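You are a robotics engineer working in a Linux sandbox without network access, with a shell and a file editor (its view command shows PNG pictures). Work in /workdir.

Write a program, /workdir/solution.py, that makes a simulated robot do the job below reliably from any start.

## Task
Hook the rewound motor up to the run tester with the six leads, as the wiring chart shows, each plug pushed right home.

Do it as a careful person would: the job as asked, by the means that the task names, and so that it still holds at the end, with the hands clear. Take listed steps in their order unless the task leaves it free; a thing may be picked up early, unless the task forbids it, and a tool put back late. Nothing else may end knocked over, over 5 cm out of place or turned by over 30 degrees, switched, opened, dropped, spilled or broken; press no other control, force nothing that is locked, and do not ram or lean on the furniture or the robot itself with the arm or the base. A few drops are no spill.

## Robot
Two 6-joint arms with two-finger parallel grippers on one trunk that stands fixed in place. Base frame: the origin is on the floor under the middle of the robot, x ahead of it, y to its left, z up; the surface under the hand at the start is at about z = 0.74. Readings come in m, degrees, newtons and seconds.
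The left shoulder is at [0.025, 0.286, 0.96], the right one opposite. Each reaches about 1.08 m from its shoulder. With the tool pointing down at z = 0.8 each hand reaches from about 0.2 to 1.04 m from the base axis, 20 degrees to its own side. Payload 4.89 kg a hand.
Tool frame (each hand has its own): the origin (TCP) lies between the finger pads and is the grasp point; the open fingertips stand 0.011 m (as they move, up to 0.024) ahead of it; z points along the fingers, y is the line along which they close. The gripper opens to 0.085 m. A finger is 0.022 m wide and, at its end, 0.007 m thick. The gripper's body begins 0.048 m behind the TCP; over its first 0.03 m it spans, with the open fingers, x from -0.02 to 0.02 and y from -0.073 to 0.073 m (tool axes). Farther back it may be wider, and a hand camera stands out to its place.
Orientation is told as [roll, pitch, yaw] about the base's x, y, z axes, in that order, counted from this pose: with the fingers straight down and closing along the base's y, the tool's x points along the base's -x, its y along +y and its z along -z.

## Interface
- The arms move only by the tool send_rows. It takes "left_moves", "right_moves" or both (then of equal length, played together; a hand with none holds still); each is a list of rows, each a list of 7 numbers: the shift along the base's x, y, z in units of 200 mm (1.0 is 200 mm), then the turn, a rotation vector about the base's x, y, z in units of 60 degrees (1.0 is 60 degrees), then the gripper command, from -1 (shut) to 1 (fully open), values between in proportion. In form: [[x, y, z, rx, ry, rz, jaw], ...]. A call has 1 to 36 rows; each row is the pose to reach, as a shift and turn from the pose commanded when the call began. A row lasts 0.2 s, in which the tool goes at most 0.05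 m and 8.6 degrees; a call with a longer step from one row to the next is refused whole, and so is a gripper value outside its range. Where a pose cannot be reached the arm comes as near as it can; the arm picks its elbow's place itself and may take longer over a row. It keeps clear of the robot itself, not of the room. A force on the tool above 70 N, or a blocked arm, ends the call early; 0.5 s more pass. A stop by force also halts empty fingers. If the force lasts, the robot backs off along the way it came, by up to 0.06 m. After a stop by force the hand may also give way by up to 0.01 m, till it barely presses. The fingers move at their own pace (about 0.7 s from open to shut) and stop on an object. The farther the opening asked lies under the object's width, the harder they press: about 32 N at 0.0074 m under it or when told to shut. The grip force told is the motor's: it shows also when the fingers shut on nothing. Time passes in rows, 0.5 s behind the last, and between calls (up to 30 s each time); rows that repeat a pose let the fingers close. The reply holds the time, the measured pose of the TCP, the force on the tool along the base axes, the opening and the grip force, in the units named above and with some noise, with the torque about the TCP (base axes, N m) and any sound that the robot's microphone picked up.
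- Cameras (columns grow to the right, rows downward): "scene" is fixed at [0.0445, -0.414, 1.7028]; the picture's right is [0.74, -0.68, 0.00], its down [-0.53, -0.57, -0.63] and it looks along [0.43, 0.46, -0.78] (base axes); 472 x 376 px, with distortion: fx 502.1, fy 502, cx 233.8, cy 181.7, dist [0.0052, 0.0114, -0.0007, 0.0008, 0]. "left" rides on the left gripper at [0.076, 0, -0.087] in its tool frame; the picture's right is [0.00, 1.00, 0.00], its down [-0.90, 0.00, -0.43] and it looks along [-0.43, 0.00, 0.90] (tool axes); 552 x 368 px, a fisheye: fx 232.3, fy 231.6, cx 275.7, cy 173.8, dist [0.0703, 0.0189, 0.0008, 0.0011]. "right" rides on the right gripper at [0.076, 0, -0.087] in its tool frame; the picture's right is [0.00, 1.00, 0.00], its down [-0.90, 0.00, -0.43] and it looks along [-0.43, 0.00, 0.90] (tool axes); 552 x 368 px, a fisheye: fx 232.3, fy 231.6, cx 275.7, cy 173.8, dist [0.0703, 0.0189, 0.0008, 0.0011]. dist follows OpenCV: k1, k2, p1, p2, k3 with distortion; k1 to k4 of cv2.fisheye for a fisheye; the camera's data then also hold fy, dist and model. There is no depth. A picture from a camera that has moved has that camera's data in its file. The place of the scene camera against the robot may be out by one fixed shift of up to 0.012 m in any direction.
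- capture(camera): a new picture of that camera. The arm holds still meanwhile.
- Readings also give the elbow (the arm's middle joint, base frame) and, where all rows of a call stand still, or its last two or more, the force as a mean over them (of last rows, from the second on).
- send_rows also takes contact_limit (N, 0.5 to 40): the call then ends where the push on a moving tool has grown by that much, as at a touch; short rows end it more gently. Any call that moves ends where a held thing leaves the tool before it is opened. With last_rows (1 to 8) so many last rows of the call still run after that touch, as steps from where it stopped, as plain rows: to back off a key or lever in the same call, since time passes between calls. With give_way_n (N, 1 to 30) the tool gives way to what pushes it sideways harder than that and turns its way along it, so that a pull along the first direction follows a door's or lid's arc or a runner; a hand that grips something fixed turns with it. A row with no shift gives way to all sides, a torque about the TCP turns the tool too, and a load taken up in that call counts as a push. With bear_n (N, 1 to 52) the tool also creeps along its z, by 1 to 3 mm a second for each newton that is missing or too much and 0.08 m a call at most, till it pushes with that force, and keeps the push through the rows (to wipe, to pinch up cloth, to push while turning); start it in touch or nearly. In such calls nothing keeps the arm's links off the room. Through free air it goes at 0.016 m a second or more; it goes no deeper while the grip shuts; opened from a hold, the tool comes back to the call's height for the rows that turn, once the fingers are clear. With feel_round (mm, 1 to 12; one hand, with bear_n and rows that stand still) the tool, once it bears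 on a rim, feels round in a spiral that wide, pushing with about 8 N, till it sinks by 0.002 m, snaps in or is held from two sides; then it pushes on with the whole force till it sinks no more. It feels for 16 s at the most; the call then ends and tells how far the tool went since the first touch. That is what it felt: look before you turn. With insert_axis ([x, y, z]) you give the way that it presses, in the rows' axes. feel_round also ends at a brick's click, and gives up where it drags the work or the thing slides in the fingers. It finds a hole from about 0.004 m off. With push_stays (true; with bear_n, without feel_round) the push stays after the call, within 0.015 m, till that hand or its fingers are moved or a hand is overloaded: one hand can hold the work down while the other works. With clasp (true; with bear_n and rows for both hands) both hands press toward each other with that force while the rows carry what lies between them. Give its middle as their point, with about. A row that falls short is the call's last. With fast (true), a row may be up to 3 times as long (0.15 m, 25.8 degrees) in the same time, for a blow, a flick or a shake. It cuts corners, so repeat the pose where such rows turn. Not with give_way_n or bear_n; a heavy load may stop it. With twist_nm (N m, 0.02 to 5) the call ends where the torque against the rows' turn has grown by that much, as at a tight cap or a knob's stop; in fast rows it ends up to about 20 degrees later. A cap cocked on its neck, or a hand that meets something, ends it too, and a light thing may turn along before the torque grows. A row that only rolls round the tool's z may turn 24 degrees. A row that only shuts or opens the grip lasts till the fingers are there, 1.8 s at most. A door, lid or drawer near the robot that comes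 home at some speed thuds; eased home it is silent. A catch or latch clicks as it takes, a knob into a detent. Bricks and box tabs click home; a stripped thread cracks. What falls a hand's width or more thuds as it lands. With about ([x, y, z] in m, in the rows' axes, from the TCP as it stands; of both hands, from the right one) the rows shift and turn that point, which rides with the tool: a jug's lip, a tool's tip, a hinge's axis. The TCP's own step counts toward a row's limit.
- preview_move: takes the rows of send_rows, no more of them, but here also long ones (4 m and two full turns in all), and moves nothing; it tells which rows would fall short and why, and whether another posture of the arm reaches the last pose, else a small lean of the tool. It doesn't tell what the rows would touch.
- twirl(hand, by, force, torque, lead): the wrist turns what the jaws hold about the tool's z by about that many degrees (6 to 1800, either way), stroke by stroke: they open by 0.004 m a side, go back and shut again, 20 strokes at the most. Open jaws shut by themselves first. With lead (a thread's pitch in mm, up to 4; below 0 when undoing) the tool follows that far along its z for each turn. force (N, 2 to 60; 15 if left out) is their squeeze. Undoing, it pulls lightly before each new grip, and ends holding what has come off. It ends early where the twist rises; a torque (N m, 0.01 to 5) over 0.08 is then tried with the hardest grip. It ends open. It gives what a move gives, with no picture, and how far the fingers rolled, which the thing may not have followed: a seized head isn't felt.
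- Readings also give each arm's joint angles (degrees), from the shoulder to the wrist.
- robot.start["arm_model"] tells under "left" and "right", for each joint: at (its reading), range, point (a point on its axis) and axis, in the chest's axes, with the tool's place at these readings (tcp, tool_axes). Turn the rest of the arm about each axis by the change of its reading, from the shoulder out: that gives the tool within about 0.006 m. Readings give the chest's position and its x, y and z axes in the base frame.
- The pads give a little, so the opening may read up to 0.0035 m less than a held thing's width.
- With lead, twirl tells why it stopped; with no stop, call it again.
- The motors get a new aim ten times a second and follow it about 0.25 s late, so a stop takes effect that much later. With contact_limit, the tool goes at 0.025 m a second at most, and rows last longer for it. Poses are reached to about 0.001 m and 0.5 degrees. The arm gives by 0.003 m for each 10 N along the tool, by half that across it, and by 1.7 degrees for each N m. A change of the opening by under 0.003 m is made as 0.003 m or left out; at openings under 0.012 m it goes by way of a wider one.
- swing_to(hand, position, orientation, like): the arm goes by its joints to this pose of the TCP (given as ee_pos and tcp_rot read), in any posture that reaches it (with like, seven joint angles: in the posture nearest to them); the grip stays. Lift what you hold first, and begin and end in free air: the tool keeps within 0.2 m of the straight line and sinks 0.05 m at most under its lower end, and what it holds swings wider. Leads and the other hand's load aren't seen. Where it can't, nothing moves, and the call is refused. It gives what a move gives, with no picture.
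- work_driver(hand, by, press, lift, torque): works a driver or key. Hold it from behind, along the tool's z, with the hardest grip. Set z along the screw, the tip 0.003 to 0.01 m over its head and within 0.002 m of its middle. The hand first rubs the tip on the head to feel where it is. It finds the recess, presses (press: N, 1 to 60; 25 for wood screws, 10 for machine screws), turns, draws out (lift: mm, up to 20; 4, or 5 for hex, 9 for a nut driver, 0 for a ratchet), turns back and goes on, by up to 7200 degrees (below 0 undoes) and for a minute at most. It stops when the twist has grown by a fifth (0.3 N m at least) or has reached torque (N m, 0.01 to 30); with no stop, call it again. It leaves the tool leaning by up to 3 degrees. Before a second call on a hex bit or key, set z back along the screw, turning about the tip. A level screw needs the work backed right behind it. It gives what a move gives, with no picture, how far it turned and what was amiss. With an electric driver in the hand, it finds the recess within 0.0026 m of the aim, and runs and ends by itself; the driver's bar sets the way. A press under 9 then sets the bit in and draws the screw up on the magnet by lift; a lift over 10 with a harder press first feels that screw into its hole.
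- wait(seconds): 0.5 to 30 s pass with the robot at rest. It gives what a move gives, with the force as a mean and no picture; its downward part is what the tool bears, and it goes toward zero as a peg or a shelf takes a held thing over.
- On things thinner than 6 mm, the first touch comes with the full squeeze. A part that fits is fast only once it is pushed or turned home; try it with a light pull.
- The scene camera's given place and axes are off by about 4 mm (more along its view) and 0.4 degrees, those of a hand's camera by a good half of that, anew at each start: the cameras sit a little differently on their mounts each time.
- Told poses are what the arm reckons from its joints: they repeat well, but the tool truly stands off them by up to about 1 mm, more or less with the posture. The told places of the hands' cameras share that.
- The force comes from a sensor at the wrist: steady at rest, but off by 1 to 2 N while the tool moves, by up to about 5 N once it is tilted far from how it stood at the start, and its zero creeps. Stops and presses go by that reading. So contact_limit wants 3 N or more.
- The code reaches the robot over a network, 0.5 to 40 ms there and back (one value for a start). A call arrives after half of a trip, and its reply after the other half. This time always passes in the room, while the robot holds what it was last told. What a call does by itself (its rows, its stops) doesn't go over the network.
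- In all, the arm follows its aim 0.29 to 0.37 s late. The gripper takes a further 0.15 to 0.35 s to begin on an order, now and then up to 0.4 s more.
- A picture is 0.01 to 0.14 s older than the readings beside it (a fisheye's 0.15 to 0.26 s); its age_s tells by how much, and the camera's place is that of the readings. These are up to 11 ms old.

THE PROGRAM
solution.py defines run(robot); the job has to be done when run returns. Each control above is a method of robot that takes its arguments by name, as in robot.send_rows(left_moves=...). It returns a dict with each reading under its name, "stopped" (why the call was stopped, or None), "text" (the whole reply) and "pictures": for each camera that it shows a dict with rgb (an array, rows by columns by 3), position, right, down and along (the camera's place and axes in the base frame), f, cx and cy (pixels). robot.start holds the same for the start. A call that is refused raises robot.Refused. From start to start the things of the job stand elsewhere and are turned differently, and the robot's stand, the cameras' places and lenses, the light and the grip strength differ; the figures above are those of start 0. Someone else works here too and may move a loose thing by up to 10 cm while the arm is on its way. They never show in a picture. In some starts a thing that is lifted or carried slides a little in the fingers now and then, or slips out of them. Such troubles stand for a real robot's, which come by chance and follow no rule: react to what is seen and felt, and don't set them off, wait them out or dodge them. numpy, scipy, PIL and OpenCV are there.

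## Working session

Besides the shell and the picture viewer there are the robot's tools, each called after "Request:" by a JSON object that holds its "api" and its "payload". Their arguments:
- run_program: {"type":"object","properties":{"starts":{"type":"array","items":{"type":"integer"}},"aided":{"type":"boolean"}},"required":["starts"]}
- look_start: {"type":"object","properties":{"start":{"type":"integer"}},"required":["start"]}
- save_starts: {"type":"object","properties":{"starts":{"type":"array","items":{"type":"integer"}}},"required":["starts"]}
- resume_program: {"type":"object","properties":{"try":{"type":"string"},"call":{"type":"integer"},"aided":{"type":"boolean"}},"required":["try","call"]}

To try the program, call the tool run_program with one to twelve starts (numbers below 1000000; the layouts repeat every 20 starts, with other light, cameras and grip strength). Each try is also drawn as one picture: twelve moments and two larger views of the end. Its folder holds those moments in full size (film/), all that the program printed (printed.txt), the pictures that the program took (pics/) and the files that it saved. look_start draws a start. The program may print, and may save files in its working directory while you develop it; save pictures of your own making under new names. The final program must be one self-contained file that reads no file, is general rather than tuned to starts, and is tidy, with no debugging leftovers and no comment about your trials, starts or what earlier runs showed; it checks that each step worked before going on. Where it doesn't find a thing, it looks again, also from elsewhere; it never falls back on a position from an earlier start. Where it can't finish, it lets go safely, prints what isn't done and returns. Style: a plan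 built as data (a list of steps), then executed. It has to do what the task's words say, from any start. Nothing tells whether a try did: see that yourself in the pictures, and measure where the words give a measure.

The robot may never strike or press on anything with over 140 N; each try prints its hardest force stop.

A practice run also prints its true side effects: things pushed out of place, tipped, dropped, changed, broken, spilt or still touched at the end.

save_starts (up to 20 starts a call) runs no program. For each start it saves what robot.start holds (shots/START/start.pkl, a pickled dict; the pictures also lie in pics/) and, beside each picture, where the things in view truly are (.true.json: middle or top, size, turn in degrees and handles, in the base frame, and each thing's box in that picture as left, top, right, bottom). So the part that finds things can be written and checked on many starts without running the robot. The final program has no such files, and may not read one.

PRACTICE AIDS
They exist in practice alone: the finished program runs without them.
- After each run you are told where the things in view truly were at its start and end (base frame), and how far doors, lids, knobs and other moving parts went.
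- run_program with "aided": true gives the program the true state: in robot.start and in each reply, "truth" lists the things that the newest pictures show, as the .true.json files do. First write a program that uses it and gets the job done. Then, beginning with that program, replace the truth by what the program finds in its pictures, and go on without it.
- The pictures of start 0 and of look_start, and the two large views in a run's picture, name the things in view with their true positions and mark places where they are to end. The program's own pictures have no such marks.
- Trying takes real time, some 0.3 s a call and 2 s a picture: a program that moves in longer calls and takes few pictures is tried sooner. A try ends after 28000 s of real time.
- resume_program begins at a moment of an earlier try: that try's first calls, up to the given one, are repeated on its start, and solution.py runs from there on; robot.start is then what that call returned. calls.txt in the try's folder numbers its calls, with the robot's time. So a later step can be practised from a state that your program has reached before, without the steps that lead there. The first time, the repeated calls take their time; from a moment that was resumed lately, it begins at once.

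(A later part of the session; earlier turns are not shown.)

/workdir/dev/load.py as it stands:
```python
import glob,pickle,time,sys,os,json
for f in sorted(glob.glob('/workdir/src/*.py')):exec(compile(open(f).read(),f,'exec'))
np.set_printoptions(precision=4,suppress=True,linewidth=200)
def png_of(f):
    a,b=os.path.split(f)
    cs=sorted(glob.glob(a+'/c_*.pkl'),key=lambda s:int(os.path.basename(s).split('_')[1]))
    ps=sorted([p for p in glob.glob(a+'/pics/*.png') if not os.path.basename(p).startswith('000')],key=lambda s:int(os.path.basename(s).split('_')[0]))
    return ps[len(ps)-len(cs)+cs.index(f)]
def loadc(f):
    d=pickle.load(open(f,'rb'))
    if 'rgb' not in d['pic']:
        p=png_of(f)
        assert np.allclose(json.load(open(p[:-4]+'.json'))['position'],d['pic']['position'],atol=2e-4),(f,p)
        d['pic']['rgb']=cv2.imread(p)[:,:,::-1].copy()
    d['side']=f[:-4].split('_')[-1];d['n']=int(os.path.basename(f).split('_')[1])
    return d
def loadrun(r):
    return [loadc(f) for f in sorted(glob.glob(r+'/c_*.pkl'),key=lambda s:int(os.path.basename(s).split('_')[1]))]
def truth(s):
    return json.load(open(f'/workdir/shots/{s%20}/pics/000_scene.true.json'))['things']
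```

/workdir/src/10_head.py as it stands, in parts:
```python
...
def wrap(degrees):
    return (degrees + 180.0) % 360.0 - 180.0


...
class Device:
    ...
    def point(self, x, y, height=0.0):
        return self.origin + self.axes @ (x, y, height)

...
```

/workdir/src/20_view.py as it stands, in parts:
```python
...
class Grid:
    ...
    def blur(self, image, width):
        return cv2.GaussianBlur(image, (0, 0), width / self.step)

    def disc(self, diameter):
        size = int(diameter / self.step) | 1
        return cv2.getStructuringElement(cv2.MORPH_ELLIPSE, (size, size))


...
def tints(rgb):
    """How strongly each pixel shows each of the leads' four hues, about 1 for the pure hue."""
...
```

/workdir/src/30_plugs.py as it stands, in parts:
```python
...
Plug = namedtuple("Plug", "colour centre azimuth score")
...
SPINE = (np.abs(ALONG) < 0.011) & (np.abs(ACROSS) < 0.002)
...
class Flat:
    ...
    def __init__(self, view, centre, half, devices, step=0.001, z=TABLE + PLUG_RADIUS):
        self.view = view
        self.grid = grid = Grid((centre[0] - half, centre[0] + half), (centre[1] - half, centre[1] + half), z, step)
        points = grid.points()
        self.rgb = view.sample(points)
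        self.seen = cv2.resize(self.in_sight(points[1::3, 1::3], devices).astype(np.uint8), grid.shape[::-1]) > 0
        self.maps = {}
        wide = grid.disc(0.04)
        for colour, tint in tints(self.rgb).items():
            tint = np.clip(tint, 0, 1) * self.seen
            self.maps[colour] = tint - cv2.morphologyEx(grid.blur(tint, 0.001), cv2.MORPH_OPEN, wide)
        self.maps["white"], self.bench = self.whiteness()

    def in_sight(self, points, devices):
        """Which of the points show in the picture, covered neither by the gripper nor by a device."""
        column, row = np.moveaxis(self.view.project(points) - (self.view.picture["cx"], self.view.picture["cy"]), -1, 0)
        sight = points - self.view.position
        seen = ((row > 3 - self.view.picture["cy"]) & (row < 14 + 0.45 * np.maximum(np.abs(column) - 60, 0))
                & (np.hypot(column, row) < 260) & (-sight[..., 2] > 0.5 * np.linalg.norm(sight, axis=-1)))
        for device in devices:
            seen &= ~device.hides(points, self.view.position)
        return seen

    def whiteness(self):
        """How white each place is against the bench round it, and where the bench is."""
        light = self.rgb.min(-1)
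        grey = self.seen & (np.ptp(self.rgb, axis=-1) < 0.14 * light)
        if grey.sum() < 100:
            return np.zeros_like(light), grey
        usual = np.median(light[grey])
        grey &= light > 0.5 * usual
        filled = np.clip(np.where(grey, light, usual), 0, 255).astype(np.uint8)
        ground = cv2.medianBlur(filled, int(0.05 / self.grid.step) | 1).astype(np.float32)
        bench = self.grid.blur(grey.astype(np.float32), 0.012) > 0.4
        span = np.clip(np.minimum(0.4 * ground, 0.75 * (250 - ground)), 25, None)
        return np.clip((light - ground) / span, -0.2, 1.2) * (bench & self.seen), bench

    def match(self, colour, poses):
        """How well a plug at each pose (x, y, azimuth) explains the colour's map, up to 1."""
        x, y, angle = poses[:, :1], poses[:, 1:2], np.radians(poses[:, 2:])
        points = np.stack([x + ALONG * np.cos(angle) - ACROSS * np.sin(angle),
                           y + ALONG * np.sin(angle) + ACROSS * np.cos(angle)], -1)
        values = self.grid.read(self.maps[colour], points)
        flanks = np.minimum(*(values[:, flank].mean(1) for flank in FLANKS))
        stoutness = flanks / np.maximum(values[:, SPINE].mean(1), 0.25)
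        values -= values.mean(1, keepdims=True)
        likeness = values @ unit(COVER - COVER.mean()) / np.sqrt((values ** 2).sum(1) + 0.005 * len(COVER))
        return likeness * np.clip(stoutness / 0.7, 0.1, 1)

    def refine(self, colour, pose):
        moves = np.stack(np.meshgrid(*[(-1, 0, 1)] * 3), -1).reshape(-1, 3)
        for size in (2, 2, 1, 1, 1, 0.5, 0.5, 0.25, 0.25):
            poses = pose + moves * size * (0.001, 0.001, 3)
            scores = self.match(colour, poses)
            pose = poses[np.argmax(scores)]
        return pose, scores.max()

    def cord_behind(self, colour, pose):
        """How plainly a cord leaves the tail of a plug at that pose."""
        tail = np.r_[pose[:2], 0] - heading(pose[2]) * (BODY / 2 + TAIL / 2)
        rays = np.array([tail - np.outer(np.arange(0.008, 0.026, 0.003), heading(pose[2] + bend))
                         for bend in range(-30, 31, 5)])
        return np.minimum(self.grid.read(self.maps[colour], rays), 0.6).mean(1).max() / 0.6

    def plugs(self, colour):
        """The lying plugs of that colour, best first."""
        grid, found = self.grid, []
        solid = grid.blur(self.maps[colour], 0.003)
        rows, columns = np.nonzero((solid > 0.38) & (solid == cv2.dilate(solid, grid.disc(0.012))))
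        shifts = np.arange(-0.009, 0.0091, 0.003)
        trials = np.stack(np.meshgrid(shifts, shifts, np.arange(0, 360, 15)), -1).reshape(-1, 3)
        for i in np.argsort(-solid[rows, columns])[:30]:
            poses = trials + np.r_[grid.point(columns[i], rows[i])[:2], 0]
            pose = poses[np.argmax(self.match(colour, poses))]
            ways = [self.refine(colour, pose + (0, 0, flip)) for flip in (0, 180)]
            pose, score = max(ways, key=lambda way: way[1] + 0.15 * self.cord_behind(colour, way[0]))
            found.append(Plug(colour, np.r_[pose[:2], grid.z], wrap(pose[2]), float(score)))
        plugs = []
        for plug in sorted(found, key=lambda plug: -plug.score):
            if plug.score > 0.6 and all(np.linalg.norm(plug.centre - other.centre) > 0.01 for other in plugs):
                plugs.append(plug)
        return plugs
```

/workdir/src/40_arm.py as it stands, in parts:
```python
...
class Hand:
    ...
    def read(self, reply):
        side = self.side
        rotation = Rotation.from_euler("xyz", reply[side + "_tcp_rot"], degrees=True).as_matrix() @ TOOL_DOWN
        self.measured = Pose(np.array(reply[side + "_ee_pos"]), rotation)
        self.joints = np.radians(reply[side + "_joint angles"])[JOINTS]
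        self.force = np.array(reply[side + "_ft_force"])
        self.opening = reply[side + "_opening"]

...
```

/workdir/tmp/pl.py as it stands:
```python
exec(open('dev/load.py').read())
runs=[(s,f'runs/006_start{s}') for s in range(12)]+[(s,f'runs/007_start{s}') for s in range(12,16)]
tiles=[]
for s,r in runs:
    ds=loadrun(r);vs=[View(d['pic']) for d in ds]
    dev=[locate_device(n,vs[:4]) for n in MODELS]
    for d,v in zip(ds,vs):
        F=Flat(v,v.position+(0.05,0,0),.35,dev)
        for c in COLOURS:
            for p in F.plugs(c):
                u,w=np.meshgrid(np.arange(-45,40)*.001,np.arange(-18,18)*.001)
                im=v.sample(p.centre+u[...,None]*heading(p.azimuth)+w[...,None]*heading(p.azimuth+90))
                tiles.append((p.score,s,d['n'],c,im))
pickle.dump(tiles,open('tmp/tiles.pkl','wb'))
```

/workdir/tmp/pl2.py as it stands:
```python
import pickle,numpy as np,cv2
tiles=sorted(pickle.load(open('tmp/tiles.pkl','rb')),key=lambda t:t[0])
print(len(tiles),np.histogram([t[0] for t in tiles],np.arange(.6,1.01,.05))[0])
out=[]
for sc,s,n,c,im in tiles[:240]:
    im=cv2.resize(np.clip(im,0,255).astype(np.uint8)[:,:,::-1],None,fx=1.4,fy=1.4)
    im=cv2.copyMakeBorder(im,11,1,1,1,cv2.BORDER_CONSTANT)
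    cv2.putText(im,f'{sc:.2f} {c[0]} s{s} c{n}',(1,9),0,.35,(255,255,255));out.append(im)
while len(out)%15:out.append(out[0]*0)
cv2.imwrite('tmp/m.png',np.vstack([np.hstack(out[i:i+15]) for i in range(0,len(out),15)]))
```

View /workdir/tmp/m.png

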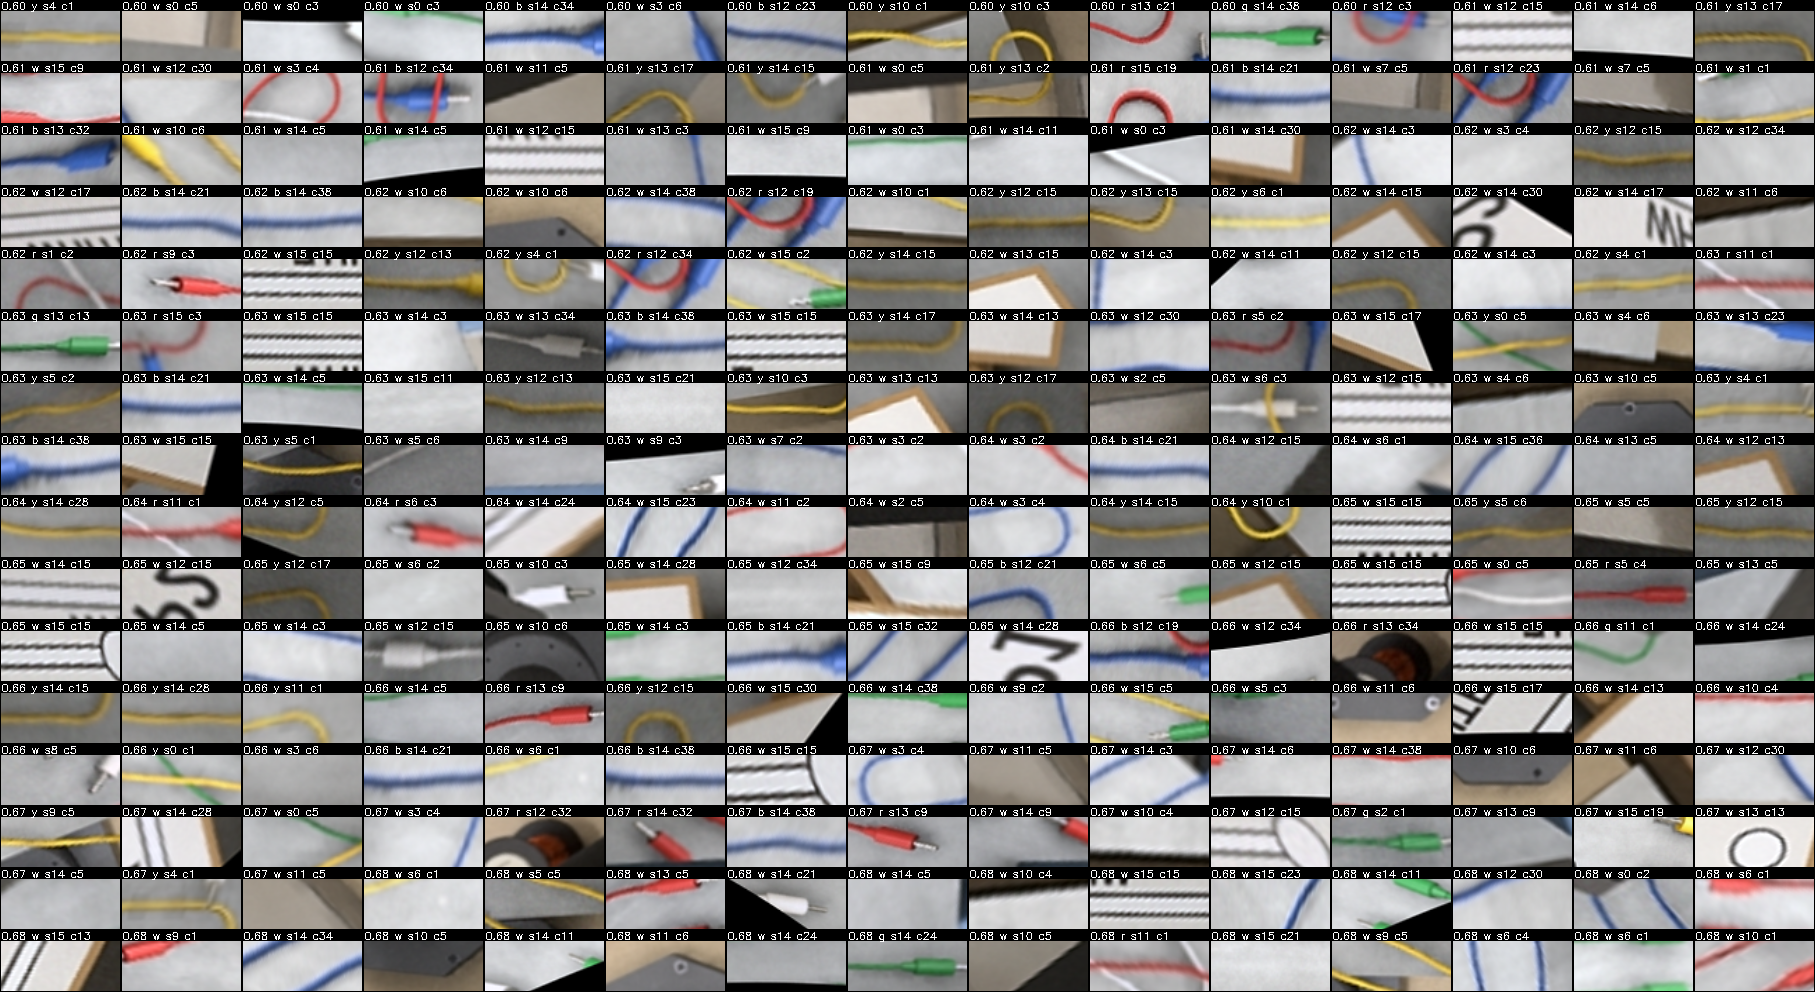

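```bash
cd /workdir && sed -i 's/for sc,s,n,c,im in tiles\[:240\]:/import sys\nfor sc,s,n,c,im in [t for t in tiles if t[0]>float(sys.argv[1])][:210]:/' tmp/pl2.py && python tmp/pl2.py 0.775
```

```text
1302 [141 137 100  88  51  45 276 464]
```

View /workdir/tmp/m.png

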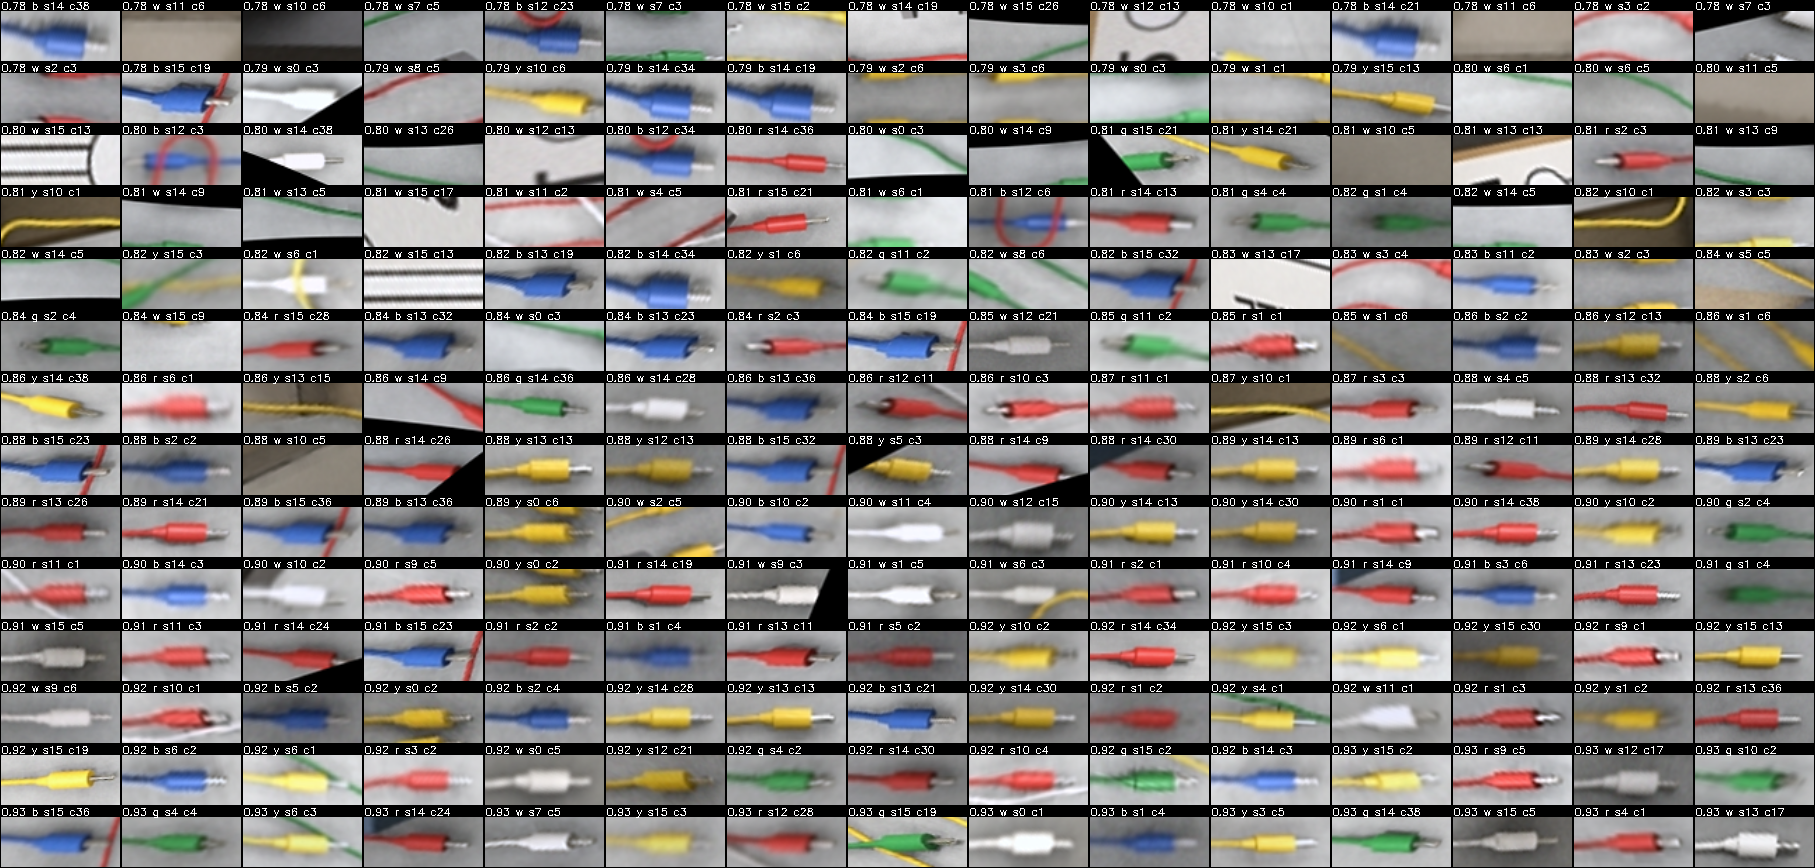

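```bash
cd /workdir && python - <<'EOF'
s=open('src/30_plugs.py').read()
old=s[s.index("        self.maps = {}"):s.index('    def in_sight')]
new='''        white, self.bench = self.whiteness()
        self.maps = {"white": white}
        for colour, tint in tints(self.rgb).items():
            tint = np.clip(tint, 0, 1) * self.seen
            self.maps[colour] = tint - cv2.morphologyEx(grid.blur(tint, 0.001), cv2.MORPH_OPEN, grid.disc(0.035))

'''
s=s.replace(old,new)
old=s[s.index("        usual = np.median(light[grey])"):s.index('    def match(')]
new='''        grey &= light > 0.5 * np.median(light[grey])
        share = self.grid.blur(grey.astype(np.float32), 0.012)
        filled = np.where(grey, light, self.grid.blur(light * grey, 0.012) / (share + 1e-9))
        ground = cv2.medianBlur(np.clip(filled, 0, 255).astype(np.uint8), int(0.05 / self.grid.step) | 1) + np.float32(0)
        span = np.maximum(np.minimum(0.4 * ground, 0.75 * (250 - ground)), 25)
        bench = share > 0.4 * self.grid.blur(self.seen.astype(np.float32), 0.012)
        return np.clip((light - ground) / span, 0, 1.2) * (bench & self.seen), bench

'''
s=s.replace(old,new)
old=s[s.index("        rows, columns = np.nonzero((solid"):s.index('        plugs = []')]
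new='''        peaks = (solid > 0.3) & (solid == cv2.dilate(solid, grid.disc(0.012))) & self.bench
        rows, columns = np.nonzero(peaks)
        shifts = np.arange(-3, 4) * 0.003
        trials = np.stack(np.meshgrid(shifts, shifts, np.arange(0, 360, 15)), -1).reshape(-1, 3)
        for i in np.argsort(-solid[rows, columns])[:24]:
            poses = trials + np.r_[grid.point(columns[i], rows[i])[:2], 0]
            scores = self.match(colour, poses)
            if scores.max() < 0.5:
                continue
            along_best = np.abs(wrap(poses[:, 2] - poses[np.argmax(scores), 2])) < 90
            ways = [self.refine(colour, poses[np.argmax(scores * way)]) for way in (along_best, ~along_best)]
            pose, score = max(ways, key=lambda way: way[1] + 0.3 * self.cord_behind(colour, way[0]))
            found.append(Plug(colour, np.r_[pose[:2], grid.z], wrap(pose[2]), float(score)))
'''
s=s.replace(old,new).replace('plug.score > 0.6','plug.score > 0.7').replace('> 0.5 * np.linalg.norm(sight','> 0.58 * np.linalg.norm(sight')
open('src/30_plugs.py','w').write(s)
EOF
python tmp/pl.py; sed -i 's/\[:210\]/[:150]/' tmp/pl2.py; python tmp/pl2.py 0.7
```

```text
878 [  0   0  52  29  30  36 311 420]
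```

View /workdir/tmp/m.png

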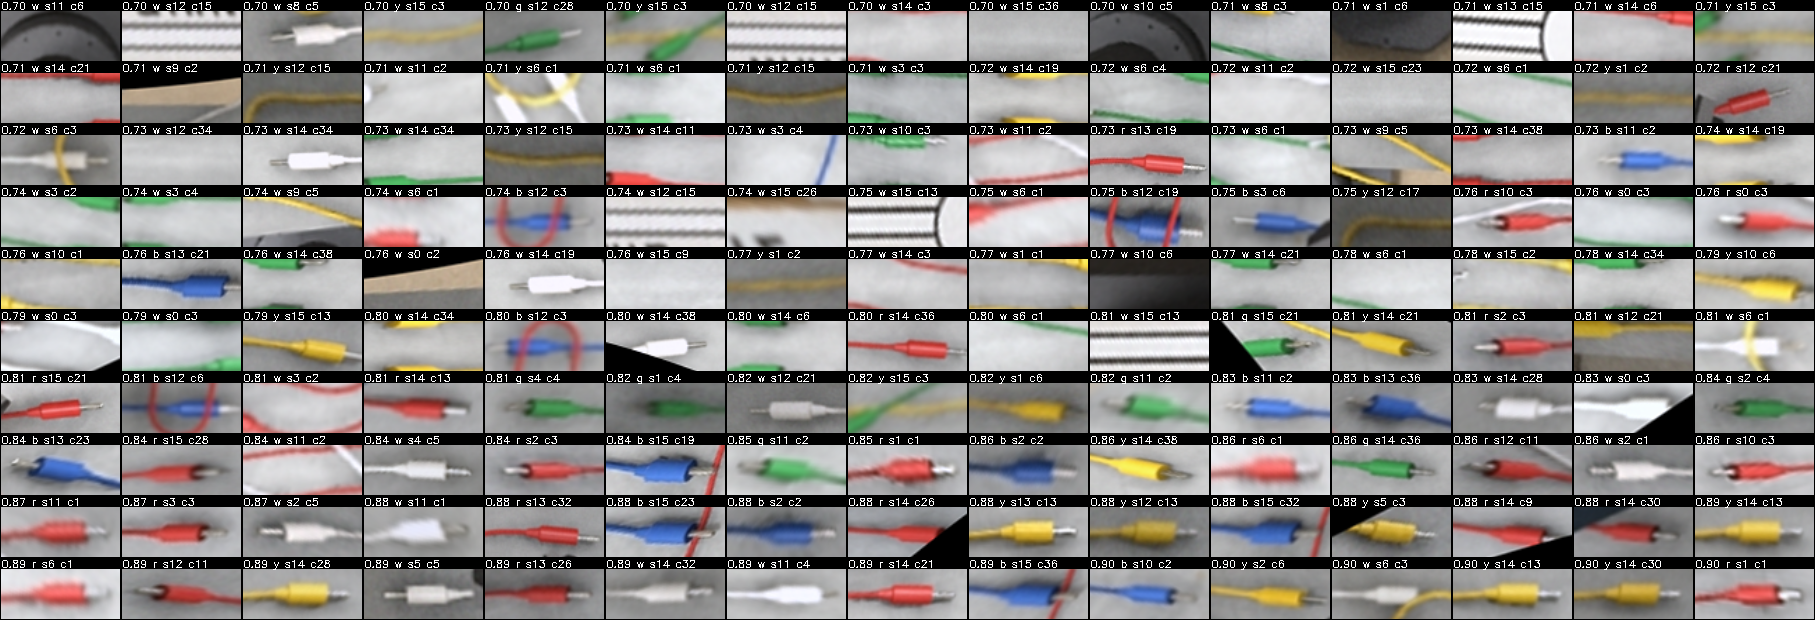

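```bash
cd /workdir && python - <<'EOF'
s=open('src/30_plugs.py').read()
s=s.replace("stoutness = flanks / np.maximum(values[:, SPINE].mean(1), 0.25)","stoutness = flanks / np.maximum(values[:, SPINE].mean(1), 0.7)")
s=s.replace('''            ways = [self.refine(colour, poses[np.argmax(scores * way)]) for way in (along_best, ~along_best)]
            pose, score = max(ways, key=lambda way: way[1] + 0.3 * self.cord_behind(colour, way[0]))
            found.append(Plug(colour, np.r_[pose[:2], grid.z], wrap(pose[2]), float(score)))
''','''            for way in (along_best, ~along_best):
                pose, score = self.refine(colour, poses[np.argmax(scores * way)])
                score *= 0.75 + 0.25 * self.cord_behind(colour, pose)
                found.append(Plug(colour, np.r_[pose[:2], grid.z], wrap(pose[2]), float(score)))
''')
s=s.replace("np.minimum(self.grid.read(self.maps[colour], rays), 0.6).mean(1).max() / 0.6","np.minimum(self.grid.read(self.maps[colour], rays), 0.5).mean(1).max() / 0.5")
s=s.replace('plug.score > 0.7','plug.score > 0.65')
open('src/30_plugs.py','w').write(s)
EOF
python tmp/pl.py; sed -i 's/\[:150\]/[:135]/' tmp/pl2.py; python tmp/pl2.py 0.65
```

```text
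797 [  0  29  26   8  15  30 290 399]
```

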